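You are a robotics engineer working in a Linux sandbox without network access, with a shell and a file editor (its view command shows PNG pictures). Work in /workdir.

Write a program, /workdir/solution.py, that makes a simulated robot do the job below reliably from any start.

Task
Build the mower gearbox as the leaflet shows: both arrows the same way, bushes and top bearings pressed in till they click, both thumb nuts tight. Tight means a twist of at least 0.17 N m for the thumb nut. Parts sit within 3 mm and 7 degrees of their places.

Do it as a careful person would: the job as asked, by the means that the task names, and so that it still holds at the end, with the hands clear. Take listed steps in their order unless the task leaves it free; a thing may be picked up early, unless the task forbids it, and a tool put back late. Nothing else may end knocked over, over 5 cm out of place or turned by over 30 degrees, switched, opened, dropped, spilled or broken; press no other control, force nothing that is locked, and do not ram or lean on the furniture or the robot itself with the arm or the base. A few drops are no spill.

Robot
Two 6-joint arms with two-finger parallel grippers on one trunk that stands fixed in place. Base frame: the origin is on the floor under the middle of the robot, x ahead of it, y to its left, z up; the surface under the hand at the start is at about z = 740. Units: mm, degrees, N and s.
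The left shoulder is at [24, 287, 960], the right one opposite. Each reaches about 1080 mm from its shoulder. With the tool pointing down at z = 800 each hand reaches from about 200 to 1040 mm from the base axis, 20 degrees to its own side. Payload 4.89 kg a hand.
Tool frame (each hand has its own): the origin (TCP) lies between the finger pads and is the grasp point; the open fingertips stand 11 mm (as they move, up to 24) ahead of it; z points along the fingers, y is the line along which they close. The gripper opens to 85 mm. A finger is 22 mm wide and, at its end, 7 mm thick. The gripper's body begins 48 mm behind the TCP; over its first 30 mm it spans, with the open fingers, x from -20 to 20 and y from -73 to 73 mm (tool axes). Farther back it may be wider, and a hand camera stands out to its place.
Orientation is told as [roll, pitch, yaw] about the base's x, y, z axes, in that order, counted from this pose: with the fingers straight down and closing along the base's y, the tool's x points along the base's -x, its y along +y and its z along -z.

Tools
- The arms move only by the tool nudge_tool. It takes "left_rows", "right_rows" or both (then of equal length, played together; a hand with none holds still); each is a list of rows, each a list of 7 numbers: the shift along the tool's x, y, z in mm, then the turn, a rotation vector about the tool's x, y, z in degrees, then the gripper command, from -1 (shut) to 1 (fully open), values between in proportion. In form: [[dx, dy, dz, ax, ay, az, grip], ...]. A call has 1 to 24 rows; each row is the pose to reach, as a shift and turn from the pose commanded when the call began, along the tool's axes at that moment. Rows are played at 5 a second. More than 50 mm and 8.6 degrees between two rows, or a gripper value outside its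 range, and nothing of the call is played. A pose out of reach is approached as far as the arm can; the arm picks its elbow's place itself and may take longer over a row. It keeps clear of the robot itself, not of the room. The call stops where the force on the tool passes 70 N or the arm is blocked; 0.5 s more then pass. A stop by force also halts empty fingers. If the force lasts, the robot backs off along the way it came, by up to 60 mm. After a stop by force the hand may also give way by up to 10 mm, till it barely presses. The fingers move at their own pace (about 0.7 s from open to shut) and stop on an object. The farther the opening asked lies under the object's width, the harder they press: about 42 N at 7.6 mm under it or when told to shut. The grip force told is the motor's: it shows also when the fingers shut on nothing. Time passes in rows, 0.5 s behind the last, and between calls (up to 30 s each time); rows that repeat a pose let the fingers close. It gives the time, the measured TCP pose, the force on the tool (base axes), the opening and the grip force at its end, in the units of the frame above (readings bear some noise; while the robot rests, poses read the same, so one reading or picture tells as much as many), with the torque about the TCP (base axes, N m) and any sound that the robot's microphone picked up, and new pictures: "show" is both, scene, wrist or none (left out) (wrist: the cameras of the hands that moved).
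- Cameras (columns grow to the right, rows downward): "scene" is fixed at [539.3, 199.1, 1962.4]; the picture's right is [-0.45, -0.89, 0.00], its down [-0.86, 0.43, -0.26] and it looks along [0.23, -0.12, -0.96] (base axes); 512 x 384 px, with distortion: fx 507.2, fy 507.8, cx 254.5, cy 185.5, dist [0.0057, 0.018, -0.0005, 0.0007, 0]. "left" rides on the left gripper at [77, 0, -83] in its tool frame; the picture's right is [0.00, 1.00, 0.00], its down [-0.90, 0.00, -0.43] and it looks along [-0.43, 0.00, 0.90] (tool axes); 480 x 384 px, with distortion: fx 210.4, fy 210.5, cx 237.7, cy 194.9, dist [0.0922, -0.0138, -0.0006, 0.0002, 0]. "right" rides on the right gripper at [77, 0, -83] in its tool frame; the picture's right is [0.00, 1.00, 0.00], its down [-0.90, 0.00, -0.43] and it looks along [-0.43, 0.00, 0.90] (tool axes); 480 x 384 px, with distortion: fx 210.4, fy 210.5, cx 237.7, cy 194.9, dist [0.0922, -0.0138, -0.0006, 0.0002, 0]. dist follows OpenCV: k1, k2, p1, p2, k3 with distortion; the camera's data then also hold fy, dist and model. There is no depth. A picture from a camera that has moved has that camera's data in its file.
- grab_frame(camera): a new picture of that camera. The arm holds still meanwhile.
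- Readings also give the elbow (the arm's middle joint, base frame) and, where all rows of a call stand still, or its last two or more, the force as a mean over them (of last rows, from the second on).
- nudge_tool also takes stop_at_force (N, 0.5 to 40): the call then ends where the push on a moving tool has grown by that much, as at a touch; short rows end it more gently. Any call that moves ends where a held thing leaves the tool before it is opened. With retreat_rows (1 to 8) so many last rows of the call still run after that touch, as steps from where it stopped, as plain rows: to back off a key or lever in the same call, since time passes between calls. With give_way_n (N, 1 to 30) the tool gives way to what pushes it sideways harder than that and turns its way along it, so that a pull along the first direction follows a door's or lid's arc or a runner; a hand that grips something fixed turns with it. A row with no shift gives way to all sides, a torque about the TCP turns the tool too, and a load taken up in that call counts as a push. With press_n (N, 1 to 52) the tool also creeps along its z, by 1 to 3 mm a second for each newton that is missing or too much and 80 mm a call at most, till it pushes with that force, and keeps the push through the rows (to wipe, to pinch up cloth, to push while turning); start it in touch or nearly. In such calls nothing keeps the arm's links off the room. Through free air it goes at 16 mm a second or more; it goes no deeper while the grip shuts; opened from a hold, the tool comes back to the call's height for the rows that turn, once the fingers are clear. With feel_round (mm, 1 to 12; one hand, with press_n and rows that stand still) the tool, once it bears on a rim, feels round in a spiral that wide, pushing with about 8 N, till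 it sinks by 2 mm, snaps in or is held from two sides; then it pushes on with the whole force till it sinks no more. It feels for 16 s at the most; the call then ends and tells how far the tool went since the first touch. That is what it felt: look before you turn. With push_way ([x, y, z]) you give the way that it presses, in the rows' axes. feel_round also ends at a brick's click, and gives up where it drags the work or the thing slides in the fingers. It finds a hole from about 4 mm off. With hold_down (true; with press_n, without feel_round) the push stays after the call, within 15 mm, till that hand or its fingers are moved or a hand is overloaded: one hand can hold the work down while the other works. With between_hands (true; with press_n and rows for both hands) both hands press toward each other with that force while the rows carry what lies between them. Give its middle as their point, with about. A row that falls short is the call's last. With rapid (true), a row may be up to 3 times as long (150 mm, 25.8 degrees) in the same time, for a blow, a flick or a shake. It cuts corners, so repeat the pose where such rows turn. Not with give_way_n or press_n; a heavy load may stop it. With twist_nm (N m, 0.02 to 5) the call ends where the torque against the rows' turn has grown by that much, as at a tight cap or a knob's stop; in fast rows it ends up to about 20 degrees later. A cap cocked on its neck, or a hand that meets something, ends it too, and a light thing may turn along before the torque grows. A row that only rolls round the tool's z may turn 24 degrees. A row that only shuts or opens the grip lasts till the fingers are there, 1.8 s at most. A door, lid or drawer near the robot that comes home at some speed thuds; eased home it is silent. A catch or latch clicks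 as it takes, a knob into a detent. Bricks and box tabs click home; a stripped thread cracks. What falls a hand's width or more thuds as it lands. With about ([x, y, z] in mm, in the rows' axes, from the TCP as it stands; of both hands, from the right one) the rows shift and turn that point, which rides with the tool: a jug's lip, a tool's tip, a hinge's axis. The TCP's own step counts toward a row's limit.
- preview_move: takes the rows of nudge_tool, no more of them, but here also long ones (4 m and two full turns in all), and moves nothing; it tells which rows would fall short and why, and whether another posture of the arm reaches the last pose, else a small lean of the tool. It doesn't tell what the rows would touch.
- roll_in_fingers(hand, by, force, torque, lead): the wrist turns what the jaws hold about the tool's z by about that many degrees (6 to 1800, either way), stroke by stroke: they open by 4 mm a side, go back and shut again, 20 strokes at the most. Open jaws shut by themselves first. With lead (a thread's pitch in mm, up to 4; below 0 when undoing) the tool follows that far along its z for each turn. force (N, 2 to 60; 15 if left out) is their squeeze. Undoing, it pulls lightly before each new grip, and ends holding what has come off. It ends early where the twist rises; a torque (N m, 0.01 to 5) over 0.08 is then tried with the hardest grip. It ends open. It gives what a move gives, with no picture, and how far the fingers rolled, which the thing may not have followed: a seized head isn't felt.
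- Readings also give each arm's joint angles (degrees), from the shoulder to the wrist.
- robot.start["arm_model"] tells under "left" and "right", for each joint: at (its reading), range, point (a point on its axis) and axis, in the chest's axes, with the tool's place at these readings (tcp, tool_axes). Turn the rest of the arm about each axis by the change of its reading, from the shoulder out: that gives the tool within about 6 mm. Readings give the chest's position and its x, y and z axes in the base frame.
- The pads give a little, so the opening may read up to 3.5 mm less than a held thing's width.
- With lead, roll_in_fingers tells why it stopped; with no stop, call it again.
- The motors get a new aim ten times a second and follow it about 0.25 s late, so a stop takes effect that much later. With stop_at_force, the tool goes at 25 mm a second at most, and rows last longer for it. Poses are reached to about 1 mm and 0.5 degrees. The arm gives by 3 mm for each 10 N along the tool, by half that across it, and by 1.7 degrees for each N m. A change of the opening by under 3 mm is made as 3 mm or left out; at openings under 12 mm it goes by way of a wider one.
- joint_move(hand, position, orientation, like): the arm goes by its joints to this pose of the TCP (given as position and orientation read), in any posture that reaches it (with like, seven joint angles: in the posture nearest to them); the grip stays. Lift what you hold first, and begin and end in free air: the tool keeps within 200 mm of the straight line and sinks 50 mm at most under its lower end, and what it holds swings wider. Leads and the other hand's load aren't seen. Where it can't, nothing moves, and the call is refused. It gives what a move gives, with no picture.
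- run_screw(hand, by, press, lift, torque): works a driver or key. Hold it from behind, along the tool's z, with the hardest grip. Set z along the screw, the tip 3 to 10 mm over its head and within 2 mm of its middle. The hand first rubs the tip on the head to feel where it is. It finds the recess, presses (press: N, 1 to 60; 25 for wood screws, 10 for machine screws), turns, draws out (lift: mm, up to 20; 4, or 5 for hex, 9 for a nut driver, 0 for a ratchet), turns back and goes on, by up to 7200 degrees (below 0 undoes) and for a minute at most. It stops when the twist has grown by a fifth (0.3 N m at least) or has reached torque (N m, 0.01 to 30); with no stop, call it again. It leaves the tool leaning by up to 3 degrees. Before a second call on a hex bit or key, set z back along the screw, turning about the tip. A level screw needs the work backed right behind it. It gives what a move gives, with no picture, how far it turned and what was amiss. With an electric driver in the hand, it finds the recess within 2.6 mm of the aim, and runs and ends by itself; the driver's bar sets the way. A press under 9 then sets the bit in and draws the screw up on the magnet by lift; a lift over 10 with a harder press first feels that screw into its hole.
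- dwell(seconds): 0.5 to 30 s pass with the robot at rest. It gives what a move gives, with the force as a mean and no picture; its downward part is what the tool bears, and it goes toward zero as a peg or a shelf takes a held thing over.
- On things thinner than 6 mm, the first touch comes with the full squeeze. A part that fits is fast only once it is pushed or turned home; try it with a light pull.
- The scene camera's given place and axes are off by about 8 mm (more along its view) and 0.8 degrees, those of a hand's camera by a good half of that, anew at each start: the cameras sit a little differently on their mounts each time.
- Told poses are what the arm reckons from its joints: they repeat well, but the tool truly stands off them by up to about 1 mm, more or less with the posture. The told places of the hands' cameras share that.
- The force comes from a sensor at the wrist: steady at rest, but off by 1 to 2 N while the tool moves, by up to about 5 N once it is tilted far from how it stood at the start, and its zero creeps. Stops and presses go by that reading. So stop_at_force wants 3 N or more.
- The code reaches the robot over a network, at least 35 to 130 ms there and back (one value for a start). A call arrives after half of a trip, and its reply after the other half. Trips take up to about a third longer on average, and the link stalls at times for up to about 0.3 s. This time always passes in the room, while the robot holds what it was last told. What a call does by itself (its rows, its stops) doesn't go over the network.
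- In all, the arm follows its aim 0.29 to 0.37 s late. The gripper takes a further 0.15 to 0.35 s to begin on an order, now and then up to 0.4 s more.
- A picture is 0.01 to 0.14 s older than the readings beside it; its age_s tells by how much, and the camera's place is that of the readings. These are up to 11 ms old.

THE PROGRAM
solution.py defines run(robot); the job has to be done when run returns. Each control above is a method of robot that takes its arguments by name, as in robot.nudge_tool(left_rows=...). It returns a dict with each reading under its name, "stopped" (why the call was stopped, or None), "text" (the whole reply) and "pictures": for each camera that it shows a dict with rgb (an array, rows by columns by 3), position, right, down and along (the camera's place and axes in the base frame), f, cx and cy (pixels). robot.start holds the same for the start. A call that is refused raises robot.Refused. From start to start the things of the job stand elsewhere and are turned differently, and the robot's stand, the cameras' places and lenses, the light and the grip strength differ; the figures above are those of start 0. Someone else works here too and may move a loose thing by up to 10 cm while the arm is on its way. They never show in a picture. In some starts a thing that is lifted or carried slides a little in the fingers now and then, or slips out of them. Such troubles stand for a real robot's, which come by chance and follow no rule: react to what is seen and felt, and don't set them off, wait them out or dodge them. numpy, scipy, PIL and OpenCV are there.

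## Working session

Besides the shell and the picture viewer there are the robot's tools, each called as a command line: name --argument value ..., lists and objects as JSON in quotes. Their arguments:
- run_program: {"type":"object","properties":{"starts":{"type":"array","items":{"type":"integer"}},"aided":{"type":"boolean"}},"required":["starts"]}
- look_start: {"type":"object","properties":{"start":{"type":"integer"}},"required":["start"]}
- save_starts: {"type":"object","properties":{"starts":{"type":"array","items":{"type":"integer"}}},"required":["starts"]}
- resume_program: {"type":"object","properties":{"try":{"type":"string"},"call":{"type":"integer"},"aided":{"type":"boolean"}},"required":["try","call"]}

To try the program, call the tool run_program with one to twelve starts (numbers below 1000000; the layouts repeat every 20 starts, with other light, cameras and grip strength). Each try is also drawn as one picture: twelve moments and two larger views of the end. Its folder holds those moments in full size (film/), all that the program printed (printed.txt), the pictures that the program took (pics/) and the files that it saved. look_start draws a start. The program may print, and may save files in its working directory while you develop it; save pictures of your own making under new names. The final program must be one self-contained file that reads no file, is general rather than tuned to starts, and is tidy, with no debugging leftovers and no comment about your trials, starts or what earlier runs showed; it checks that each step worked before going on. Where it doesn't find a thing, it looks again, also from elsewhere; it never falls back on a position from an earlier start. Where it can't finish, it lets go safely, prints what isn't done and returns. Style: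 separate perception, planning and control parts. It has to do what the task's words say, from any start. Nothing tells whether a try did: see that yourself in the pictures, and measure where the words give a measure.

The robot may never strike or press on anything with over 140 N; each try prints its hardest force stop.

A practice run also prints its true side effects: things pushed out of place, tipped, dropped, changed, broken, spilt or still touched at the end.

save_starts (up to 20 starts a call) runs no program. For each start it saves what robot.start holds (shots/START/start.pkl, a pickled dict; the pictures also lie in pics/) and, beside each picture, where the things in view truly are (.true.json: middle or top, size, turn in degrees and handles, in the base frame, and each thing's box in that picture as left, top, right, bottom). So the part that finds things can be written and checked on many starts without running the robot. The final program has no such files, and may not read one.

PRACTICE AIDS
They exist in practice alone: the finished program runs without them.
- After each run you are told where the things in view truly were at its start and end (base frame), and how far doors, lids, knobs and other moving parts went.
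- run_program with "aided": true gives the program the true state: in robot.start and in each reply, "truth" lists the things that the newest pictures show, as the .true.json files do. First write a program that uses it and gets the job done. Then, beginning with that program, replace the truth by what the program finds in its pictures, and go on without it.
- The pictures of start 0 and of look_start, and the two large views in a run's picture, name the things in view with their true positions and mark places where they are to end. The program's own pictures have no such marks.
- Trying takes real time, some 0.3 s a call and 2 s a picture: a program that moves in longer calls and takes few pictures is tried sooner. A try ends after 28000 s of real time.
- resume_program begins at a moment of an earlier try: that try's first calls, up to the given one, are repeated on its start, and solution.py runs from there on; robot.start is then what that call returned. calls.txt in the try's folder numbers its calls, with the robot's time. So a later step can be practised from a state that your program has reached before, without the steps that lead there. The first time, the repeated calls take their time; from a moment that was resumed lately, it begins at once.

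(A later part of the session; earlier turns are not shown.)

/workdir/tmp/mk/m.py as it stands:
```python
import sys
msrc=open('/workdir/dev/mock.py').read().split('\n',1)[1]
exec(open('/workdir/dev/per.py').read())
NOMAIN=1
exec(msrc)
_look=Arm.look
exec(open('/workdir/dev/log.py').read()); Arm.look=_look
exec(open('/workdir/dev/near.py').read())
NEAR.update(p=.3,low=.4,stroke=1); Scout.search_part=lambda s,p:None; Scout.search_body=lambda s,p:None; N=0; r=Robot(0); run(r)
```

```bash
cd /workdir; cat src/40_job.py; cat dev/log.py; head -c 1500 tmp/mk/notes.txt; grep -c FORCED tmp/mk/notes.txt
```

```text
# ----------------------------------------------------------------------------------------------
# The job
# ----------------------------------------------------------------------------------------------

MISREADINGS = (ValueError, IndexError, cv2.error)    # what a fit can end in when a picture shows too little


class Job:
    """The leaflet's steps, each tried again where it goes wrong."""

    def __init__(self, robot):
        self.scene = Scene()
        self.crew = Crew(robot, self.scene)
        self.arms = self.crew.arms
        self.scout = Scout(self.crew)
        self.unproven, self.second_looks, self.cover_home, self.pops_mended = set(), set(), None, 0

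    def steps(self):
        def building_in(seats):
            return [(seat.kind.name, partial(self.build_in, seat)) for seat in seats]

        return ([('stock-taking', self.scout.take_stock), ('base', self.place_base)]
                + building_in(BUSH_SEATS + DOWEL_SEATS + SHAFT_SEATS + GEAR_SEATS) + [('cover', self.mount_cover)]
                + building_in(NUT_SEATS + BEARING_SEATS + [PULLEY_SEAT])
                + [('check of the bearings', partial(self.reseat, BEARING_SEATS[1:] + [PULLEY_SEAT]))])

    def attempt(self, name, step):
        self.scene.felt.clear()
        self.scout.reference = None
        for _ in range(16):
            try:
                self.free_hands()
                self.scout.settle_doubts()
                return step()
            except (Setback, *MISREADINGS) as setback:
                print(f'{name}: {setback}')
        raise Unfinished('it went wrong too often')

    def free_hands(self):
        for arm in self.arms:
            if arm.hold and arm.hold.kind is COVER:
                cover, yaw = self.cover_home
                self.crew.set_down(arm, cover.point(BODY_MIDDLE), yaw)
                self.scene.cover = cover
            elif arm.hold:
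                self.set_aside(arm, doubt=arm.hold.kind in RINGS)

    def set_aside(self, arm, banned=None, doubt=False):
        """Sets the part in the hand on a free spot. With doubt, or if it is laid down, it is looked at again before it is used."""
        hold = arm.hold
        takers = self.arms if banned else builders(self.arms, self.scene.base, 20) or self.arms
        place = plan_set_down(arm, self.scene, takers, banned) or plan_set_down(arm, self.scene, self.arms)
        if place is None:
            raise Unfinished(f'there is no room to set the {hold.kind.name} down')
        self.crew.set_down(arm, *place)
        self.scene.loose.append(Part(hold.kind, *place, hold.lean))
        if doubt or hold.lean:
            self.scene.doubted.append(self.scene.loose[-1])

    def take(self, part, grasp):
        scene = self.scene
        if scene.misses(part) % 3 == 2:
            self.draw_out(part)
        if grasp.look:
            self.scout.confirm_part(part, grasp)
            if room_to_descend(grasp.arm.reach, grasp.hold, part.foot, grasp.yaw, scene.obstacles(part)) < 2:
                raise Setback(f'something stands in the way of the {part.kind.name}')
        try:
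            self.crew.pick(grasp.arm, grasp.hold, part.foot, grasp.yaw)
        except Setback:
            scene.disprove(part)
            raise
        scene.loose.remove(part)
        scene.disproved.clear()
        scene.felt.clear()
        self.crew.lift(grasp.arm)

    def shift(self, part, banned=None):
        """Moves a part to a free place in good reach, and turns it towards upright if it has fallen over."""
        grasp = plan_shift(self.arms, part, self.scene.obstacles(part))
        if grasp is None:
            return self.make_room(part)
        self.take(part, grasp)
        grasp.arm.hold = grasp.arm.hold.turned(grasp.turn)
        self.set_aside(grasp.arm, banned)

    def make_room(self, part):
        """Moves away a neighbour that keeps the fingers from a part, or else draws the part out."""
        scene = self.scene
        if scene.felt:
            return scene.felt.clear()
        near = [other for other in scene.loose if other is not part and apart(other.foot, part.foot) < 130 and not other.tilt]
        if near and plan_shift(self.arms, part, scene.obstacles(part, *near)):
            for other in sorted(near, key=lambda other: apart(other.foot, part.foot)):
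                if grasp := plan_shift(self.arms, other, scene.obstacles(other)):
                    self.take(other, grasp)
                    return self.set_aside(grasp.arm, lambda spots, _: np.linalg.norm(spots - part.foot, axis=1) < 150)
        self.draw_out(part)

    def draw_out(self, part):
        self.scene.felt.clear()
        self.scene.disprove(part)
        if stroke := plan_stroke(self.arms, part, self.scene.obstacles(part)):
            part.foot = part.foot + self.crew.stroke(*stroke)
        raise Setback(f'the {part.kind.name} could not be taken where it lay')

    def choose(self, seat):
        """A part for this seat and a grasp with which it can be put in. Parts are first moved or stood up where that is needed."""
        kind, scene = seat.kind, self.scene
        holds = [upright_hold(kind, tilt) for tilt in TILTS if kind in SHAFTS or abs(tilt) <= STEEPEST_MOUNT * (kind is not NUT)]
        for _ in range(6):
            if not any(part.kind is kind for part in scene.loose):
                scene.lose(kind, scene.base.place)
            self.scout.settle_doubts()
            parts = sorted((part for part in scene.loose if part.kind is kind), key=lambda part: not scene.astray(part))
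            grasps = {part: plan_grasp(self.arms, part, holds, scene.obstacles(part), lambda arm, hold: plan_mount(arm.reach, scene, seat, hold, part))
                      for part in parts if not scene.astray(parts[0])}
            if grasp := cheapest(grasps.values()):
                return next(part for part in parts if grasps[part] is grasp), grasp
            self.shift(parts[0])
        raise Setback(f'the {kind.name} is not yet ready to be taken')

    def build_in(self, seat):
        if nut := self.scene.on_thread(seat):
            self.scene.loose.remove(nut)
            self.scene.filled.append(seat)
            self.unproven.add(seat)
        if seat not in self.scene.filled:
            self.mount(seat)
        if seat.snaps:
            self.press_home(seat)
        elif seat.kind is NUT:
            self.check_nut(seat)
        elif seat in self.unproven and seat.kind.radius > PRESS_OPENING / 2:
            self.check_seated(seat)

    def mount(self, seat):
        part, grasp = self.choose(seat)
        arm, hold = grasp.arm, grasp.hold
        yaw, look = plan_mount(arm.reach, self.scene, seat, hold, part)
        self.scout.take_reference(arm, yaw)
        base = self.scout.measure(BASE, arm, look, hold.opening)
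        self.take(part, grasp)
        self.crew.heard('snap')
        proven = self.crew.insert(arm, seat, base, yaw)
        self.scene.filled.append(seat)
        if seat.kind is NUT:
            proven = self.crew.screw_down(arm)
        self.unproven = self.unproven - {seat} if proven else self.unproven | {seat}
        self.crew.let_go(arm, hold.opening, hold.hover)

    def take_back(self, seat, reason):
        """Gives a part up as built in, so that it is looked for and put in anew."""
        self.scene.filled.remove(seat)
        self.scene.lose(seat.kind, self.scene.in_seat(seat).foot)
        raise Setback(f'the {seat.kind.name} {reason}')

    def bear_on(self, seat):
        """Sets the fingers on a part that is built in. Gives the arm, and how far the part stands over its place."""
        plan = plan_press(sorted(self.arms, key=lambda arm: arm.parked), self.scene, seat)
        if plan is None:
            self.place_base()
            raise Setback(f'the {seat.kind.name} is out of reach')
        arm, yaw, look = plan
        if arm is not self.scout.measured_by:
            self.scout.measure(BASE, arm, look, 32)
        return arm, self.crew.bear_on(arm, self.scene.base.point(seat.along, 0, seat.height + seat.kind.height), yaw)

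    def press_home(self, seat):
        arm, proud = self.bear_on(seat)
        snapped = -2 < proud < 7 and (self.crew.heard('snap') or self.crew.press(arm, (22, 32, 42, 50)))
        self.crew.withdraw(arm)
        if not snapped:
            self.doubt_seat(seat, 'did not click')

    def check_seated(self, seat):
        arm, proud = self.bear_on(seat)
        self.crew.withdraw(arm)
        if abs(proud) > 2:
            self.doubt_seat(seat, 'is not down in its place')

    def doubt_seat(self, seat, reason):
        """Has the gearbox measured again; if that has been done for this part already, the part is taken out."""
        if seat in self.second_looks:
            self.second_looks.remove(seat)
            self.take_back(seat, reason)
        self.second_looks.add(seat)
        self.scout.measured_by = None
        raise Setback(f'the {seat.kind.name} {reason}')

    def check_nut(self, seat):
        """Feels whether a thumb nut is down on the cover, and turns it on if it is not or did not get tight."""
        arm, proud = self.bear_on(seat)
        self.crew.withdraw(arm)
        if proud < -2:
            self.doubt_seat(seat, 'is not on its stud')
        if proud > 2 or seat in self.unproven:
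            hold = upright_hold(NUT, 0)
            self.crew.close_on(arm, hold, self.scene.in_seat(seat).foot + proud * UP, arm.pose.yaw)
            self.unproven = self.unproven - {seat} if self.crew.screw_down(arm) else self.unproven | {seat}
            self.crew.let_go(arm, hold.opening, hold.hover)
            if seat in self.unproven:
                self.doubt_seat(seat, 'does not get tight')
            raise Setback('a thumb nut needed more turns')

    def reseat(self, seats):
        """If a bush or a bearing was heard to pop loose, presses on the topmost part of each shaft."""
        pops = self.crew.sounds.count('pop')
        for seat in seats if self.popped() else ():
            arm, proud = self.bear_on(seat)
            if -2 < proud < 5:
                self.crew.press(arm, (22, 32, 42))
            self.crew.withdraw(arm)
        self.pops_mended = pops
        if self.popped():
            raise Setback('something has popped loose again')

    def popped(self):
        return self.crew.sounds.count('pop') > self.pops_mended

    def bring_nearer(self, body, half, alongs, suits):
        """Slides the base or the cover to a place that suits, or clears the way for that."""
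        scene, frame = self.scene, getattr(self.scene, body.name)
        rings = [part for part in scene.loose if part.kind in RINGS]
        studs = [frame.world(STUD_POINTS)] * (body is BASE)
        for shift, blocking in plan_slides(frame, half, suits, scene.obstacles(body, *rings), rings)[:40]:
            others = scene.obstacles(body, *blocking)

            def usable(arm, hold, foot, yaw):
                return all(room_to_descend(arm.reach, hold, foot + share * shift, yaw, others) >= 5 for share in np.linspace(1, 0.1, 10))

            if grasp := plan_body_grasp(self.arms, body, frame, alongs, 40, np.concatenate([others] + studs), usable):
                break
        else:
            return
        for part in blocking:
            self.scout.settle_doubts()
            self.shift(part, lambda spots, radius: swept_gap(spots, frame, half, shift) < radius + 26)
        if not blocking:
            measured = self.scout.measure(body, grasp.arm, grasp.look, grasp.hold.opening)
            if apart(measured.place, frame.place) < 6:
                grasp.yaw += measured.yaw - frame.yaw
                setattr(scene, body.name, self.crew.slide(measured, grasp, shift))
                self.scout.measure(body, grasp.arm, grasp.look.moved(shift))

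    def place_base(self):
        """Brings the base where both arms can work on it upright, or else one of them."""
        for wanted, _ in itertools.product((2, 1), range(6)):
            if len(builders(self.arms, self.scene.base, 22)) >= wanted:
                return
            self.bring_nearer(BASE, BASE_HALF, BODY_MIDDLE + np.arange(-54, 55, 18), lambda base: len(builders(self.arms, base, 30)) >= wanted)
        raise Unfinished('the base cannot be brought within reach')

    def mount_cover(self):
        scene, crew = self.scene, self.crew

        def reaches_seat(arm, hold, cover, yaw):
            pose = hold.pose(scene.base.point(BODY_MIDDLE, 0, DECK_TOP), yaw + scene.base.yaw - cover.yaw)
            return arm.reach.holds(pose) and arm.reach.holds(pose.raised(96))

        def suits(cover):
            hold = upright_hold(COVER, 0)
            return any(arm.reach.holds(hold.pose(cover.point(BODY_MIDDLE, 0, 34), yaw), 30) and reaches_seat(arm, hold, cover, yaw)
                       for arm in self.arms for yaw in (cover.yaw, cover.yaw + 180))

        self.reseat(GEAR_SEATS[1:])
        if not scene.cover:
            self.scout.search_body(COVER)
        for _ in range(5):
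            grasp = plan_body_grasp(self.arms, COVER, scene.cover, [BODY_MIDDLE], 16, scene.obstacles(COVER),
                                    lambda arm, hold, _, yaw: reaches_seat(arm, hold, scene.cover, yaw))
            if grasp:
                break
            self.bring_nearer(COVER, COVER_HALF, BODY_MIDDLE + np.arange(-72, 73, 18), suits)
        else:
            raise Unfinished('the cover cannot be brought within reach')
        arm, hold, turn = grasp.arm, grasp.hold, grasp.yaw - scene.cover.yaw
        look = plan_look(arm.reach, scene.base.point(BODY_MIDDLE, 0, DECK_TOP), scene.base.yaw + turn, hold.tilt,
                         (215, 240, 270), hold.opening, scene.obstacles(), slants=(0, 8, 16, 24))
        on_base = apart(scene.cover.place, scene.base.place) < 6
        base = scene.base if on_base or not look else self.scout.measure(BASE, arm, look[1], hold.opening)
        cover = self.scout.measure(COVER, arm, grasp.look, hold.opening)
        crew.pick(arm, hold, cover.point(BODY_MIDDLE), cover.yaw + turn)
        scene.cover, self.cover_home = None, (cover, cover.yaw + turn)
        crew.lift(arm)
        if not crew.insert(arm, COVER_SEAT, base, base.yaw + turn) or self.popped():
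            arm.rise(96, 6)
            raise Setback('the cover does not go right down, or a bush has popped loose under it')
        scene.covered = True
        crew.let_go(arm, hold.opening, 30)

    def finish(self):
        """Sets down whatever is still held and takes the hands clear."""
        for action in [self.free_hands] * 2 + [partial(self.crew.park, arm) for arm in self.arms]:
            try:
                action()
            except (Setback, Unfinished) as trouble:
                print(f'clearing up: {trouble}')


def run(robot):
    job = Job(robot)
    steps = job.steps()
    try:
        while steps:
            job.attempt(*steps[0])
            del steps[0]
        print('The gearbox is built.')
    except Exception as reason:
        print(f'Stopped: {reason}. Not done: {", ".join(name for name, _ in steps)}.')
    job.finish()


import pickle, time, traceback
np.set_printoptions(suppress=True, precision=2, linewidth=200, legacy='1.25')
LOG, NOTES, CLOCK, CALLS, TAG, TRUTH = [], open('notes.txt', 'w'), [0.0], [0], [None], [None]
def note(*a): print(f'[{CALLS[0]} {CLOCK[0]:.0f}]', *a, file=NOTES, flush=True)
_print = print
def print(*a, **k):
    _print(*a, **k)
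    if 'file' not in k: note('PRINT', *a)
def show(p): return p and f'{p.kind.name} {p.foot.round(1)} yaw {p.yaw:.0f} tilt {p.tilt:.0f}'
def _logged(self):
    r = self.robot.grab_frame(camera=self.side); CALLS[0] += 1; TRUTH[0] = r.get('truth')
    v = View(r['pictures'][self.side], self.camera, self.position, self.axes, self.width)
    LOG.append(dict(call=CALLS[0], side=self.side, pic={**r['pictures'][self.side], 'rgb': cv2.imencode('.png', np.asarray(r['pictures'][self.side]['rgb']))[1]}, truth=r.get('truth'), position=self.position, axes=self.axes, width=self.width, error=self.camera.error, wood=self.camera.wood,
                    hold=self.hold and (self.hold.kind.name, self.hold.middle, self.hold.tilt), step=STEP[0], tag=TAG[0]))
    if self.hold and r.get('truth'):
        t = [t for t in r['truth'] if self.hold.kind.name in t['name']]
        if t:
            t = min(t, key=lambda t: np.linalg.norm(np.array(t['centre']) - self.held_foot))
            off = (np.array(t['centre']) - self.held_foot - self.hold.kind.height / 2 * UP) @ attitude(self.pose.yaw)
            if np.linalg.norm(off) < 20: note('   truth in hand', t['name'], off, 'tilt', t['tilt'], 'SLID' * bool(np.linalg.norm(off) > 2.2 or t['tilt'] > 2))
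    return v
Arm.look = _logged
STEP = ['']
_call = Arm.call
def _called(self, control, **kw):
    f = getattr(self.robot, control)
    class R:
        Refused = self.robot.Refused
    def g(**kw):
        r = f(**kw); CALLS[0] += 1; CLOCK[0] = r['clock']; self.reply = r
        heard = re.findall(r'heard: (.*)', r['text'])
        if heard or (r['stopped'] and 'as was asked' not in r['stopped']) or 'feel_round' in kw or control != 'nudge_tool':
            note('   !!', self.side, control, r[self.side + '_position'], r[self.side + '_wrist_force'], r[self.side + '_grip_width'], heard, (r['stopped'] or '').replace('; the commanded pose is now the measured one', '')[:130], re.findall(r'fingers rolled.*', r['text']))
        return r
    real, self.robot = self.robot, R
    setattr(R, control, g)
    try: _call(self, control, **kw)
    finally: self.robot = real
Arm.call = _called
def traced(owner, name, tell):
    f = owner[name] if isinstance(owner, dict) else getattr(owner, name)
    def g(*a, **k):
        r = f(*a, **k)
        try: note(*tell(r, *a, **k))
        except Exception as e: note('trace fail', name, e)
        return r
    if isinstance(owner, dict): owner[name] = g
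    else: setattr(owner, name, g)
def truth_near(kind, p):
    t = [t for t in TRUTH[0] or [] if kind.name in t['name']]
    t = t and min(t, key=lambda t: apart(t['centre'], p))
    return t and (t['centre'], t['tilt'])
traced(globals(), 'locate_part', lambda r, v, kind, guess, *a: ('  locate', kind.name, r, 'moved', r is not None and r - guess))
traced(globals(), 'find_strays', lambda r, v, kind, last, g: ('  strays', kind.name, len(v), 'last', last, [(show(s.part), round(s.agreement, 2), round(s.score, 2)) for s in r[:3]]))
traced(globals(), 'examine', lambda r, v, guess, g: ('  examined', len(v), show(r.part), round(r.agreement, 2), round(r.score, 2), 'truth', truth_near(guess.kind, guess.foot)))
traced(globals(), 'track_rack', lambda r, v, rack: ('  rack', r, rack))
_lb = locate_body
def locate_body(views, o, guess, spread=4.0, swing=2.0, heights=(0.0,)):
    r = _lb(views, o, guess, spread, swing, heights)
    if len(heights) == 1 and STEP[0] != 'stock-taking': note('  body', r[0].place, round(r[0].yaw, 2), 'moved', r[0].place - guess.place, round(r[0].yaw - guess.yaw, 2), round(r[1].share, 2), r[1].count)
    return r
traced(globals(), 'calibrate', lambda r, views, g: ('calibrated', r, views[0].camera.error))
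traced(Crew, 'pick', lambda r, c, arm, hold, foot, yaw: ('  picked', arm.side, hold.kind.name, 'yaw', round(yaw), 'tilt', hold.tilt, 'lean', round(hold.lean), 'w', arm.width, arm.force, 'tips', round(arm.hold.tips, 1)))
traced(Crew, 'lower', lambda r, c, arm, place, yaw, end, *a: ('  lowered', round(r, 1), 'end', round(end, 1), 'yaw', round(yaw), 'F', arm.force, 'w', arm.width))
traced(Crew, 'bear_on', lambda r, c, arm, *a: ('  bears', round(r, 2), 'F', arm.force, 'w', arm.width))
traced(Crew, 'press', lambda r, c, arm, *a: ('  pressed', r, round(arm.tips_z - BENCH_Z, 2), 'F', arm.force, 'w', arm.width))
traced(Crew, 'slide', lambda r, c, frame, grasp, shift: ('  slid', grasp.arm.side, shift, 'along', grasp.along, 'tilt', grasp.hold.tilt, r))
traced(Crew, 'stroke', lambda r, c, arm, start, shift: ('  stroked', arm.side, 'from', start.position, round(start.yaw), start.tilt, 'wanted', shift, 'made', r))
traced(Crew, 'set_down', lambda r, c, arm, spot, yaw: ('  set down', spot, round(yaw), round(arm.pose.tilt)))
traced(Scout, 'add_missing', lambda r, s, views: ('  noted', len(views), 'missing', [k.name for k in s.scene.missing()], 'cover', s.scene.cover, 'rack', s.scene.rack, 'leaflet', s.scene.leaflet, [(p.kind.name, p.foot[:2].round().tolist()) for p in s.scene.loose]))
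def save_state(self, name=None):
    sc = self.scene; fr = lambda f: f and (f.place, f.yaw)
    state = dict(scene=dict(base=fr(sc.base), cover=fr(sc.cover), rack=fr(sc.rack), leaflet=sc.leaflet, covered=sc.covered),
                 loose=[(p.kind.name, p.foot, p.yaw, p.tilt) for p in sc.loose], filled=len(sc.filled), step=STEP[0], call=CALLS[0],
                 arms=[(a.camera.error, a.camera.wood, a.opening, a.parked) for a in self.arms])
    STATES.append(state)
STATES = []
_attempt = Job.attempt
def _attempted(self, name, step):
    STEP[0] = name; note('STEP', name, 'cpu', round(time.process_time())); JOB[0] = self
    save_state(self)
    if STOP_AT and name == STOP_AT: raise Unfinished('dev stop')
    return _attempt(self, name, step)
Job.attempt = _attempted
_sp = Scout.search_part
def _searched(self, part):
    save_state(JOB[0]); STATES[-1]['search'] = (part.kind.name, part.foot, self.scene.loose.index(part))
    return _sp(self, part)
Scout.search_part = _searched
JOB = [None]
STOP_AT = None
MAIN = [run]
def run(robot):
    try: MAIN[0](robot)
    except Exception: print(traceback.format_exc()[-900:])
    finally:
        print('clock', CLOCK[0], 'cpu', round(time.process_time()))
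        pickle.dump(LOG, open('log.pkl', 'wb')); pickle.dump(STATES, open('states.pkl', 'wb'))
_exc_print = print
def print(*a, **k):
    import sys
    e = sys.exc_info()[1]
    if 'file' not in k and e is not None and not isinstance(e, (Setback, Unfinished)): _exc_print('BUG', traceback.format_exc()[-1200:])
    _exc_print(*a, **k)
_ref = Scout.take_reference
def _reffed(self, arm, yaw):
    _ref(self, arm, yaw); REF[0] = CALLS[0]
Scout.take_reference = _reffed
REF = [None]
_chg = Scout.change
def _changed(self):
    r = _chg(self)
    if r: STATES[-1]['change'] = (REF[0], CALLS[0])
    return r
Scout.change = _changed
[0 0] STEP stock-taking cpu 1
[0 0] STEP base cpu 1
[6 12]   picked left bush yaw 132 tilt -10 lean 0 w 22 [0. 0. 0.] tips 3.5
[9 19]   lowered 0.0 end -3.5 yaw 106 F [0. 0. 0.] w 22
[11 21]   set down [873.  78. 740.] 106 -10
[16 29]   picked left thumb nut yaw 102 tilt 0 lean 0 w 23.8 [0. 0. 0.] tips 3.5
[19 36]   lowered 0.0 end -3.5 yaw 126 F [0. 0. 0.] w 23.8
[21 38]   set down [825.  90. 740.] 126 0
[30 61]   slid right [-140.   80.    0.] along -6.0 tilt 0 Frame(place=array([731.01, -13.31, 740.  ]), yaw=183.0)
[31 63] STEP bush cpu 2
[38 79]   picked right bush yaw 1 tilt 0 lean 0 w 22 [0. 0. 0.] tips 10.5
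[41 87]   lowered 18.0 end 13.5 yaw 183 F [0. 0. 0.] w 22
[42 89]    !! right nudge_tool [687.94 -15.57 792.75] [0, 0, 0] 22 ['snap']  []
[43 90]    !! right nudge_tool [687.94 -15.57 792.75] [0, 0, 0] 22 ['snap']  []
[44 92]   lowered 9.5 end 5.0 yaw 183 F [0. 0. 0.] w 22
[51 102]   bears -0.0 F [0. 0. 0.] w 13.5
[54 105] STEP bush cpu 4
[62 118]   picked right bush yaw 179 tilt 0 lean 0 w 22 [0. 0. 0.] tips 10.5
[65 125]   lowered 17.5 end 13.0 yaw 183 F [0. 0. 0.] w 22
[66 127]    !! right nudge_tool [731.01 -13.31 792.27] [0, 0, 0] 22 ['snap']  []
[67 128]    !! right nudge_tool [731.01 -13.31 792.27] [0, 0, 0] 22 ['snap']  []
[68 130]   lowered 9.5 end 5.0 yaw 183 F [0. 0. 0.] w 22
[75 140]   bears -0.0 F [0. 0. 0.] w 13.5
[78 143] STEP bush cpu 5
[87 161]   picked left bush yaw -164 tilt 0 lean 0 w 22 [0. 0. 0.] tips 10.5
[90 169]   lowered 9.5 end 5.0 yaw 1834
```

```bash
cd /workdir; grep -n "FORCED\|PRINT" tmp/mk/notes.txt | head -20; cd tmp/mk; time python3 m.py; grep -n "FORCED\|PRINT" notes.txt | head
```

```text
44:[166 324] FORCED SLIP short shaft foot [810.27  46.79 776.  ] w 10 local [-82.3  -55.87  36.  ]
60:[227 452] FORCED SLIP small gear foot [687.94 -15.57 851.  ] w 22.2 local [ 43.12  -0.   111.  ]
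86:[314 937] FORCED SLIP top bearing foot [698.43  -2.23 864.  ] w 24.8 local [ 31.95 -12.77 124.  ]
100:[365 1030] FORCED SLIP top bearing foot [774.07 -11.06 831.  ] w 24.8 local [-43.12   0.    91.  ]
109:[392 1077] PRINT The gearbox is built.
110:[393 1081] PRINT clock 1081.3999999999992 cpu 13
The gearbox is built.
clock 1081.3999999999992 cpu 13
44:[166 324] FORCED SLIP short shaft foot [810.27  46.79 776.  ] w 10 local [-82.3  -55.87  36.  ]
60:[227 452] FORCED SLIP small gear foot [687.94 -15.57 851.  ] w 22.2 local [ 43.12  -0.   111.  ]
86:[314 937] FORCED SLIP top bearing foot [698.43  -2.23 864.  ] w 24.8 local [ 31.95 -12.77 124.  ]
100:[365 1030] FORCED SLIP top bearing foot [774.07 -11.06 831.  ] w 24.8 local [-43.12   0.    91.  ]
109:[392 1077] PRINT The gearbox is built.
110:[393 1081] PRINT clock 1081.3999999999992 cpu 13
real	0m13.493s
user	0m12.800s
sys	0m0.318s
```

```bash
cd /workdir; cat src/12_base.py src/14_parts.py
```

```text
# ----------------------------------------------------------------------------------------------
# Perception: the base, the cover and the cameras' mounts
# ----------------------------------------------------------------------------------------------

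@dataclass(frozen=True)
class Frame:
    """The place and heading of a thing that stands level."""
    place: np.ndarray
    yaw: float

    @cached_property
    def axes(self):
        return attitude(self.yaw)

    def point(self, along, across=0.0, height=0.0):
        return self.place + self.axes @ [along, across, height]

    def local(self, points):
        return (points - self.place) @ self.axes

    def world(self, points):
        return points @ self.axes.T + self.place

    def moved(self, shift):
        return Frame(self.place + shift, self.yaw)


def beside(points, frame, half):
    """The level distance of points from the oblong of the base or the cover."""
    return np.linalg.norm(np.maximum(np.abs(frame.local(points)[..., :2] - [BODY_MIDDLE, 0]) - half, 0), axis=-1)


def level_pose(values):
    return values[:3], attitude(values[3])


def arrow_outline(tail, across, z, sign):
    corners = [(0, -2.5), (17, -2.5), (17, -6.2), (30, 0), (17, 6.2), (17, 2.5), (0, 2.5)]
    return Outline.polygon([(tail + x, across + y) for x, y in corners], z, sign, 3.0)


def straight_sides(half_length, half_width, corner, z, spacing=5.0):
    """The straight stretches round a rounded rectangle about the body's middle, counter-clockwise."""
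    a, b, m = half_length, half_width, BODY_MIDDLE
    ends = [((m - a + corner, -b), (m + a - corner, -b)), ((m + a, corner - b), (m + a, b - corner)),
            ((m + a - corner, b), (m - a + corner, b)), ((m - a, b - corner), (m - a, corner - b))]
    return Outline.join([Outline.line((*p, z), (*q, z), 0, spacing) for p, q in ends])


def facing_away(outline, eye):
    """The stretches of a counter-clockwise top edge whose side wall the eye cannot see."""
    return outline.only((np.cross(outline.tangents, UP) * (eye - outline.points)).sum(1) < 0)


def hidden_by_block(points, eye, half_width, top):
    """Which points lie behind the gearbox's body, if that is so wide and reaches up to top."""
    heights = np.linspace(points[:, 2] + 0.5, top, 8)
    on_ray = points + ((heights - points[:, 2]) / (eye[2] - points[:, 2]))[..., None] * (eye - points)
    corner = np.maximum(np.abs(on_ray[..., :2] - [BODY_MIDDLE, 0]) - [106 - 22, half_width - 22], 0)
    return (np.linalg.norm(corner, axis=-1) < 23).any(0) & (points[:, 2] < top - 1)


def open_holes(z, shaft_radius, stud_radius, taken):
    return ([Outline.circle((x, 0, z), shaft_radius, 1) for x in HOLES if x not in taken]
            + [Outline.circle((x, 0, z), stud_radius, 1, 20) for x in STUDS if x not in taken])


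def base_outline(eye, taken=(), covered=False):
    """The base's edges as seen from eye, in its own frame, without the holes that are taken."""
    dots = [Outline.circle((BODY_MIDDLE + x, y, FLANGE_TOP), 3.25, 1, 14) for x in (-112.2, 112.2) for y in (-39.1, 39.1)]
    edges = dots + [facing_away(straight_sides(122, 50, 16, FLANGE_TOP), eye)]
    if not covered:
        edges += [arrow_outline(28.3, 24.0, DECK_TOP, 1)] + open_holes(DECK_TOP, 7.8, 6.25, taken)
    outline = Outline.join(edges)
    return outline.only(~hidden_by_block(outline.points, eye, 40, DECK_TOP + covered * COVER_SHOULDER))


def cover_outline(eye, taken=()):
    """The cover's edges as seen from eye, in its own frame, without the holes that are taken."""
    edges = [straight_sides(106, 21, 16, COVER_TOP), facing_away(straight_sides(106, 40, 30, COVER_SHOULDER), eye),
             arrow_outline(29.0, 30.3, COVER_SHOULDER, -1)]
    outline = Outline.join(edges + open_holes(COVER_TOP, 9.3, 5.4, taken))
    return outline.only(~hidden_by_block(outline.points, eye, 21, COVER_TOP))


def locate_body(views, outline_from, guess, spread=4.0, swing=2.0, heights=(0.0,)):
    """Finds the base or the cover within so many mm and degrees of a guess. Gives its frame and the fit."""
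    for blur, step, turn in ((2.5, 2.5, 2.0), (1.0, 1.0, 0.7)):
        shifts, trials = level_grid(spread, step), []
        for height, yaw in itertools.product(heights, guess.yaw + turn * np.arange(-round(swing / turn), round(swing / turn) + 1)):
            frame = Frame(guess.place + height * UP, yaw)
            scores = sum(match(view, outline_from(frame.local(view.eye)).placed(frame.place, frame.axes), shifts, blur) for view in views)
            trials.append((scores.max(), Frame(frame.place + shifts[scores.argmax()], yaw)))
        guess = max(trials, key=lambda trial: trial[0])[1]
        spread, swing, heights = min(spread, 3.0), min(swing, 1.4), (0.0,) if len(heights) == 1 else (-2.0, 0.0, 2.0)
    fit = fit_outline(views, lambda view, _: outline_from(guess.local(view.eye)), level_pose,
                      [*guess.place, guess.yaw], [5, 5, 1 if len(heights) == 1 else 5, 5])
    return Frame(fit.values[:3], fit.values[3]), fit


def track_body(view, outline_from, guess):
    """Measures the base or the cover that should be about at the guess. Gives its frame, or None."""
    fits = []
    for spread, swing in ((1.0, 0.5), (4.0, 2.0), (25.0, 12.0)):
        fits.append(locate_body([view], outline_from, guess, spread, swing))
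        if fits[-1][1].share > 0.6:
            break
    frame, fit = max(fits, key=lambda pair: pair[1].share)
    return Frame(np.r_[frame.place[:2], guess.place[2]], frame.yaw) if fit.share > 0.48 and fit.count > 50 else None


class Chart:
    """A tint that pictures show, laid out over the bench and averaged over those pictures."""
    STEP = 3.0
    XS, YS = np.arange(500.0, 1230.0, STEP), np.arange(-820.0, 820.0, STEP)

    def __init__(self, views, tint, z, speck=0):
        """With speck, only what stands out within a square of so many cells is kept."""
        points = np.stack(np.broadcast_arrays(self.XS[:, None], self.YS[None], z), -1)
        total, weights = np.zeros(points.shape[:2]), np.zeros(points.shape[:2])
        for view in views:
            steep = (view.eye[2] - z) / np.linalg.norm(points - view.eye, axis=-1)
            near, layer = steep > 0.55, np.zeros(steep.shape, np.float32)
            pixels = view.project(points[near])
            layer[near] = tint(view.hues(pixels))
            if speck:
                layer = cv2.morphologyEx(layer, cv2.MORPH_TOPHAT, np.ones((speck, speck), np.uint8))
            weight = view.clear(pixels) * steep[near] ** (2 if speck else 6)
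            total[near] += weight * layer[near]
            weights[near] += weight
        self.seen = weights > 1e-3
        self.values = (total / (weights + (0.5 if speck else 1e-6))).astype(np.float32)

    def places(self, chosen):
        rows, columns = np.nonzero(chosen)
        return np.c_[self.XS[rows], self.YS[columns]]

    def peaks(self, count, blur=0.8):
        """The places on the bench under the chart's highest spots."""
        scores = cv2.GaussianBlur(self.values, (0, 0), blur)
        chosen = (scores == maximum_filter(scores, 5)) & (scores > 0.03) & (self.XS[:, None] > BENCH_FRONT)
        return [np.r_[place, BENCH_Z] for place in self.places(chosen)[np.argsort(-scores[chosen])[:count]]]

    def oblongs(self, half_length, half_width, count=3):
        """The middles and headings where the chart is most like a lone oblong of this size."""
        signed = np.where(self.seen, self.values - 0.5, 0).astype(np.float32)
        line = np.arange(-50, 51) * self.STEP
        yaws, scores = np.arange(0.0, 180.0, 4.0), []
        for yaw in yaws:
            x, y = line[:, None], line[None]
            c, s, _ = heading(yaw)
            outside = np.maximum(np.abs(c * x + s * y) - half_length, np.abs(c * y - s * x) - half_width)
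            inner, rim = outside < 0, (outside > 6) & (outside < 20)
            scores.append(cv2.filter2D(signed, -1, (inner / inner.sum() - rim / rim.sum()).astype(np.float32), borderType=cv2.BORDER_CONSTANT))
        best, turned = np.max(scores, 0), np.argmax(scores, 0)
        rows, columns = np.nonzero((best == maximum_filter(best, 31)) & (best > 0.4))
        order = np.argsort(-best[rows, columns])[:count]
        return [(np.array([self.XS[r], self.YS[c], BENCH_Z]), yaws[turned[r, c]]) for r, c in zip(rows[order], columns[order])]


def greyness(hues):
    return np.clip((hues[..., 1] - 0.17) / 0.2, 0, 1)


def shine(hues):
    """Like greyness, but it takes in steel that mirrors some of the wood."""
    return np.clip((hues[..., 1] - 0.05) / 0.3, 0, 1)


def redness(hues):
    return np.clip((hues[..., 0] - 0.25) / 0.2, 0, 1)


def learn_wood(views):
    """Takes the commonest hue of a camera's pictures of the bench as that of the wood."""
    camera = views[0].camera
    hues = np.concatenate([view.hues(np.argwhere(view.mask.T)[::7]) for view in views]) + camera.wood
    warmth = hues[:, 0] - hues[:, 1]
    camera.wood = np.median(hues[warmth > 0.6 * np.percentile(warmth, 75)], 0)


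def best_views(views, point, count):
    """The views that show a point most squarely."""
    seeing = [view for view in views if view.sees(point + level_grid(40, 20)).mean() > 0.5]
    return sorted(seeing, key=lambda view: apart(view.eye, point))[:count]


def find_body(views, outline_from, tint, level, half_size, heights=(0.0,)):
    """Searches pictures of the bench for the base or the cover, by colour first and then by its edges."""
    found = []
    for middle, yaw in Chart(views, tint, BENCH_Z + level).oblongs(*half_size):
        for view, turn in itertools.product(best_views(views, middle, 2), (yaw, yaw + 180)):
            guess = Frame(middle - BODY_MIDDLE * heading(turn), turn)
            found.append(locate_body([view], outline_from, guess, 20.0, 6.0, heights))
        if any(fit.share > 0.6 for _, fit in found):
            break
    found = [(frame, fit) for frame, fit in found if fit.share > 0.45 and fit.count > 70]
    return max(found, key=lambda pair: pair[1].count)[0] if found else None


def calibrate(views, guess):
    """Finds a camera's true mount from pictures of the bare base. Gives the base's frame, or None."""
    camera = views[0].camera
    frames = [locate_body([view], base_outline, guess, 25.0, 4.0, (-12.0, -6.0, 0.0, 6.0, 12.0)) for view in views]
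    good = [(view, frame) for view, (frame, fit) in zip(views, frames) if fit.share > 0.45 and fit.count > 60]
    if len(good) < 4:
        return None
    values = np.r_[camera.error, guess.place[:2], guess.yaw]
    for reach in (2.0, 1.5, 1.25):
        traced = []
        for view, frame in good:
            outline = base_outline(frame.local(view.eye))
            pixels, normals, found = trace(view, outline.placed(frame.place, frame.axes), reach)
            traced.append((view, outline.points[found], pixels[found], normals[found]))

        def misses(trial):
            place, axes = np.r_[trial[6:8], BENCH_Z], attitude(trial[8])
            off = []
            for view, points, pixels, normals in traced:
                view.mount(trial[:6])
                off.append(((view.project(points @ axes.T + place) - pixels) * normals).sum(1))
            return off

        values = least_squares(lambda trial: np.concatenate(misses(trial)), values, loss='cauchy', f_scale=0.3 * reach, x_scale='jac').x
        errors = [np.median(np.abs(off)) for off in misses(values)]
        base = Frame(np.r_[values[6:8], BENCH_Z], values[8])
        good = [(view, base) for view, _ in good]
    agreed = np.median(errors) < 0.6
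    if agreed:
        camera.error = values[:6]
    for view in views:
        view.mount(camera.error)
    return base if agreed else None


# ----------------------------------------------------------------------------------------------
# Perception: the round parts
# ----------------------------------------------------------------------------------------------

HUES = {'steel': np.linspace((-0.3, 0.45), (-0.1, 0.24), 12),
        'bronze': np.linspace((0.38, -0.35), (-0.14, 0.1), 24),
        'brass': np.r_[np.linspace((0.12, -0.66), (-0.14, -0.33), 12), np.linspace((-0.14, -0.33), (-0.29, 0.08), 12)]}


def hidden_by_tiers(points, eye, tiers):
    """Which points lie behind a stack of cylinders on the z axis."""
    ray = eye - points
    rise = np.where(np.abs(ray[:, 2]) < 1e-6, 1e-6, ray[:, 2])
    closest = -(points[:, :2] * ray[:, :2]).sum(1) / np.maximum((ray[:, :2] ** 2).sum(1), 1e-9)
    hidden = np.zeros(len(points), bool)
    for bottom, top, radius in tiers:
        ends = np.clip(np.sort([(bottom + 0.2 - points[:, 2]) / rise, (top - 0.2 - points[:, 2]) / rise], 0), 0, 1)
        nearest = points[:, :2] + np.clip(closest, *ends)[:, None] * ray[:, :2]
        hidden |= (ends[1] > ends[0]) & (np.linalg.norm(nearest, axis=1) < radius - 0.1)
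    return hidden


def part_outline(kind, eye):
    """A part's edges as seen from eye, in its own frame: the origin at its foot, z along its axis."""
    def rim(z, radius, sign=0):
        return Outline.circle((0, 0, z), radius, sign, int(np.clip(3.2 * radius, 20, 48)))

    edges = [rim(z, radius) for z, radius in kind.rims + kind.lower_rims * bool(eye[2] < kind.height)]
    off_axis, towards = np.hypot(eye[0], eye[1]), np.degrees(np.arctan2(eye[1], eye[0]))
    slant = off_axis / np.linalg.norm(eye - kind.height / 2 * UP)
    for bottom, top, radius in kind.walls:
        if off_axis > 1.5 * radius and (top - bottom) * slant > 2.5:
            for side in (-1, 1):
                foot = radius * heading(towards + side * np.degrees(np.arccos(radius / off_axis)))
                edges.append(Outline.line(foot + (bottom + 0.5) * UP, foot + (top - 0.5) * UP, 0, 2.0 / slant))
    outline = Outline.join(edges)
    solids = [(bottom + 0.5, top - 0.8, radius - 0.1) for bottom, top, radius in kind.walls] + list(kind.cores)
    outline = outline.only(~hidden_by_tiers(outline.points, eye, solids))
    if kind.bore and not -0.3 * off_axis < eye[2] < kind.height + 0.3 * off_axis:
        radius, mouth = kind.bore
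        outline = Outline.join([outline, rim(kind.height - mouth, radius, 1) if eye[2] > 0 else rim(mouth, radius, -1)])
    return outline


def face_outline(kind):
    """The edges of a part's top face, which are its sharpest ones."""
    return Outline.join([Outline.circle((0, 0, kind.height), radius, sign) for radius, sign in zip(kind.face, (int(kind in RINGS), 0))])


def locate_part(view, kind, guess, spread):
    """Finds an upright part within so many mm of a guess at its foot. Gives the foot, or None."""
    face = face_outline(kind)
    for blur, step in ((1.5, 1.0), (0.8, 0.4)):
        shifts = level_grid(spread, step)
        guess, spread = guess + shifts[match(view, face.placed(guess), shifts, blur).argmax()], 1.6
    fit = fit_outline([view], lambda *_: face, lambda values: (np.r_[values, guess[2]], np.eye(3)), guess[:2], [3, 3], (1.25, 1.0))
    foot = np.r_[fit.values, guess[2]]
    agreement = match(view, face.placed(foot), np.zeros((1, 3)), 0.8)[0] / len(face.points)
    return foot if agreement > 0.4 and agreement + weigh([view], Part(kind, foot), level_grid(1, 0.5), 0.8).score > 1.25 else None


class Overhead:
    """A picture laid out on a level, one cell to the mm, where circles on that level can be searched for."""

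    def __init__(self, view, z):
        half = round(1.15 * (view.eye[2] - z))
        line = np.arange(-half, half + 1.0)
        self.points = np.stack(np.broadcast_arrays(view.eye[0] + line[:, None], view.eye[1] + line[None], z), -1)
        self.pixels = view.project(self.points)
        self.edges = edge_field(view.sample(view.tones(), self.pixels), 0.8) * view.clear(self.pixels)[..., None]

    def circles(self, radius, dark=False):
        """Per cell, how much the picture shows a circle round it (up to 1), or else a dark disc."""
        line = np.arange(-int(radius) - 2, int(radius) + 3.0)
        x, y = np.meshgrid(line, line)
        band, angle = np.exp(-0.5 * ((np.hypot(x, y) - radius) / 0.6) ** 2), np.arctan2(y, x) * (1 if dark else 2)
        kernels = [(band * wave(angle) / band.sum()).astype(np.float32) for wave in (np.cos, np.sin)]
        return sum(cv2.filter2D(self.edges[..., k + 2 * (not dark)], -1, kernel) for k, kernel in enumerate(kernels))

    def peaks(self, scores, least):
        chosen = (scores == maximum_filter(scores, 9)) & (scores > least)
        return list(zip(scores[chosen], self.points[chosen]))


@dataclass(eq=False)
class Part:
    """A part as it stands or lies. Its foot is the point under its middle, as low as its lowest point."""
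    kind: Kind
    foot: np.ndarray
    yaw: float = 0.0
    tilt: float = 0.0

    @property
    def axes(self):
        return attitude(self.yaw, self.tilt)

    @property
    def middle(self):
        return self.foot + self.kind.depth(self.tilt) * UP

    @property
    def origin(self):
        return self.middle - self.kind.height / 2 * self.axes[:, 2]

    def settle_as(self, seen):
        """Takes over a pose that was seen. A nut's ends look alike, so it is taken to point as it did."""
        reverse = self.kind is NUT and seen.axes[:, 2] @ self.axes[:, 2] < -0.5
        self.foot, self.yaw, self.tilt = seen.foot, seen.yaw + 180 * reverse, 180 - seen.tilt if reverse else seen.tilt

    def outline(self, eye):
        axes, origin = self.axes, self.origin
        return part_outline(self.kind, (eye - origin) @ axes).placed(origin, axes)


@dataclass
class Sighting:
    """How well a part explains the pictures."""
    part: Part
    agreement: float      # the share of its outline that lies on edges
    score: float
    extent: float = 0.0   # how many points of its outline are in sight


def looks_like(views, points, metal):
    """A score for the points being of this metal. Glints wash colours out, so the warmest picture counts."""
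    warmest = min((np.median(view.hues(view.project(points)), 0) for view in views), key=lambda hue: hue[1])
    return max(10 - 130 * np.linalg.norm(HUES[metal] - warmest, axis=1).min(), -16)


def level_faces(kind):
    """Circles on those upper faces of a part that are wide enough to show its colour: height, radius."""
    top = [(kind.height, np.mean(kind.face))] * (kind is not DOWEL)
    return top + [(z, 20) for _, z, radius in kind.tiers if radius >= 25]


def views_on(views, point, count):
    """The nearest views that show a point."""
    return sorted((view for view in views if view.sees(point + level_grid(6, 6)).mean() > 0.7), key=lambda view: apart(view.eye, point))[:count]


def try_shifts(views, part, shifts, blur):
    """The shift of a part that suits the pictures' edges best."""
    outlines = [part.outline(view.eye) for view in views]
    sums = sum(match(view, outline, shifts, blur) for view, outline in zip(views, outlines))
    visible = sum(view.sees(outline.points).sum() for view, outline in zip(views, outlines))
    return Sighting(replace(part, foot=part.foot + shifts[sums.argmax()]), sums.max() / max(visible, 1), (sums.max() - 0.42 * visible) / len(views))


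def judge(views, part):
    """Tries an upright part within 3 mm of its place, by its edges and its colour."""
    views = views_on(views, part.foot + part.kind.height * UP, 4)
    if not views:
        return Sighting(part, 0.0, -100.0)
    sighting = try_shifts(views, part, level_grid(3, 1.0), 0.8)
    for z, radius in level_faces(part.kind):
        sighting.score += looks_like(views, Outline.circle(sighting.part.foot + z * UP, radius).points, part.kind.metal)
    return sighting


def overlap(a, b):
    return apart(a.foot, b.foot) < a.kind.radius + b.kind.radius - 3


def find_rings(views):
    """Searches pictures for upright parts by their dark bores. Gives, for each place, a sighting of every kind."""
    spots = []
    for view in views:
        level = Overhead(view, BENCH_Z + 18)
        wide = level.circles(5.3, True) + np.max([level.circles(radius) for radius in (9, 11, 12)], 0)
        narrow = level.circles(3.9, True) + np.maximum(level.circles(6.2), level.circles(12))
        spots += [(score, point, view) for score, point in level.peaks(np.maximum(wide, narrow), 1.25)]
    places, tried = [], []
    for _, point, view in sorted(spots, key=lambda spot: -spot[0]):
        if all(apart(point, other) > 8 for other in tried):
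            tried.append(point)
            tops = [view.on_level(view.project(point), BENCH_Z + kind.height - kind.bore[1])[0] for kind in RINGS]
            sightings = [judge(views, Part(kind, np.r_[top[:2], BENCH_Z])) for kind, top in zip(RINGS, tops)]
            places.append(sorted(sightings, key=lambda sighting: -sighting.score))
    found = []
    for place in sorted(places, key=lambda place: -place[0].score):
        best = place[0]
        if best.agreement > 0.45 and best.score > 12 and not any(overlap(best.part, other[0].part) for other in found):
            found.append(place)
    return found


def identify(places, kinds):
    """Shares the places out among the kinds that are wanted, one for each entry. Gives the sightings that hold up."""
    if not places or not kinds:
        return []
    table = [[next(sighting for sighting in place if sighting.part.kind is kind) for kind in kinds] for place in places]
    rows, columns = linear_sum_assignment([[max(sighting.score, 0) for sighting in row] for row in table], maximize=True)
    chosen = [(table[row][column], places[row][0]) for row, column in zip(rows, columns)]
    return [sighting for sighting, best in chosen if sighting.agreement > 0.45 and sighting.score > max(8, best.score - 25)]


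def rack_outline(_eye):
    a, b = RACK_HALF
    return Outline.join([Outline.polygon([(-a, -b), (a, -b), (a, b), (-a, b)], RACK_TOP)] + [Outline.circle((x, 0, RACK_TOP), 6.3, count=12) for x in RACK_HOLES])


def find_rack(views):
    """Searches pictures for the block with the three shafts. Gives its frame, x towards the long shaft, or None."""
    tops = np.array([(x, 0, RACK_FLOOR + seat.kind.height) for x, seat in zip(RACK_HOLES, SHAFT_SEATS)])

    def grey_tops(near, points):
        """How grey the least grey of the three tops is, for each set of them."""
        pixels = [view.project(points) for view in near]
        seen = np.array([view.clear(each) for view, each in zip(near, pixels)])
        grey = np.array([shine(view.hues(each)) for view, each in zip(near, pixels)])
        return ((grey * seen).sum(0) / np.maximum(seen.sum(0), 1)).min(-1)

    found = []
    for spot in Chart(views, shine, BENCH_Z + tops[1, 2], 5).peaks(12):
        near = best_views(views, spot + RACK_TOP * UP, 6)
        frames = [Frame(spot, yaw) for yaw in np.arange(0.0, 360.0, 3.0)]
        greys = grey_tops(near, np.array([tops @ frame.axes.T + spot for frame in frames])) if near else [0]
        if max(greys) > 0.15:
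            frame, fit = locate_body(near[:3], rack_outline, frames[np.argmax(greys)], 5.0, 4.0)
            if fit.share > 0.6:
                turned = [Frame(np.r_[frame.place[:2], BENCH_Z], frame.yaw + turn) for turn in (0, 180)]
                found += [(fit.share + grey_tops(near, tops @ each.axes.T + each.place), each) for each in turned]
    return max(found, key=lambda pair: pair[0])[1] if found else None


def track_rack(views, rack):
    """Finds the rack again after it may have been pushed aside. Gives its frame, or None."""
    near = best_views(views, rack.point(0, 0, RACK_TOP), 3)
    if not near:
        return None
    frame, fit = locate_body(near, rack_outline, rack, 105.0, 8.0)
    return Frame(np.r_[frame.place[:2], BENCH_Z], frame.yaw) if fit.share > 0.55 and fit.count > 60 else None


def find_leaflet(views, base):
    """Gives the ends of the leaflet's lower edge, the right one first, or None."""
    chart = Chart(views, greyness, BENCH_Z)
    cells = np.stack(np.broadcast_arrays(chart.XS[:, None], chart.YS[None], BENCH_Z), -1)
    on_base = (np.abs(base.local(cells)[..., :2] - [BODY_MIDDLE, 0]) < [135, 62]).all(-1)
    paper = (chart.values > 0.5) & (cells[..., 0] > 940) & (np.abs(cells[..., 1]) < 640) & ~on_base
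    count, labels, stats, _ = cv2.connectedComponentsWithStats(cv2.morphologyEx(paper.astype(np.uint8), cv2.MORPH_OPEN, np.ones((3, 3), np.uint8)))
    if count < 2 or stats[1:, cv2.CC_STAT_AREA].max() < 400:
        return None
    hull = cv2.convexHull(chart.places(labels == 1 + stats[1:, cv2.CC_STAT_AREA].argmax()).astype(np.float32))[:, 0].astype(float)
    hull = cv2.approxPolyDP(hull.astype(np.float32), 4.0, True)[:, 0].astype(float)
    left, right = max(zip(hull, np.roll(hull, -1, 0)), key=lambda edge: edge[0][1] - edge[1][1])
    return np.r_[right, BENCH_Z], np.r_[left, BENCH_Z]


def gearbox_outline(eye, filled, covered):
    """The edges of the gearbox as far as it is built, in the base's frame."""
    taken = {seat.along for seat in filled if (seat.height > DECK_TOP + COVER_SHOULDER) == covered and seat.kind.bore}
    edges = [base_outline(eye, taken, covered)]
    if covered:
        edges.append(cover_outline(eye - DECK_TOP * UP, taken).placed(DECK_TOP * UP))
    for along in taken:
        seat = max((seat for seat in filled if seat.along == along and seat.kind.bore), key=lambda seat: seat.height)
        if seat.kind in (BUSH, DOWEL, NUT, BEARING):
            edges.append(face_outline(seat.kind).placed(np.array([along, 0, seat.height])))
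    return Outline.join(edges)
```

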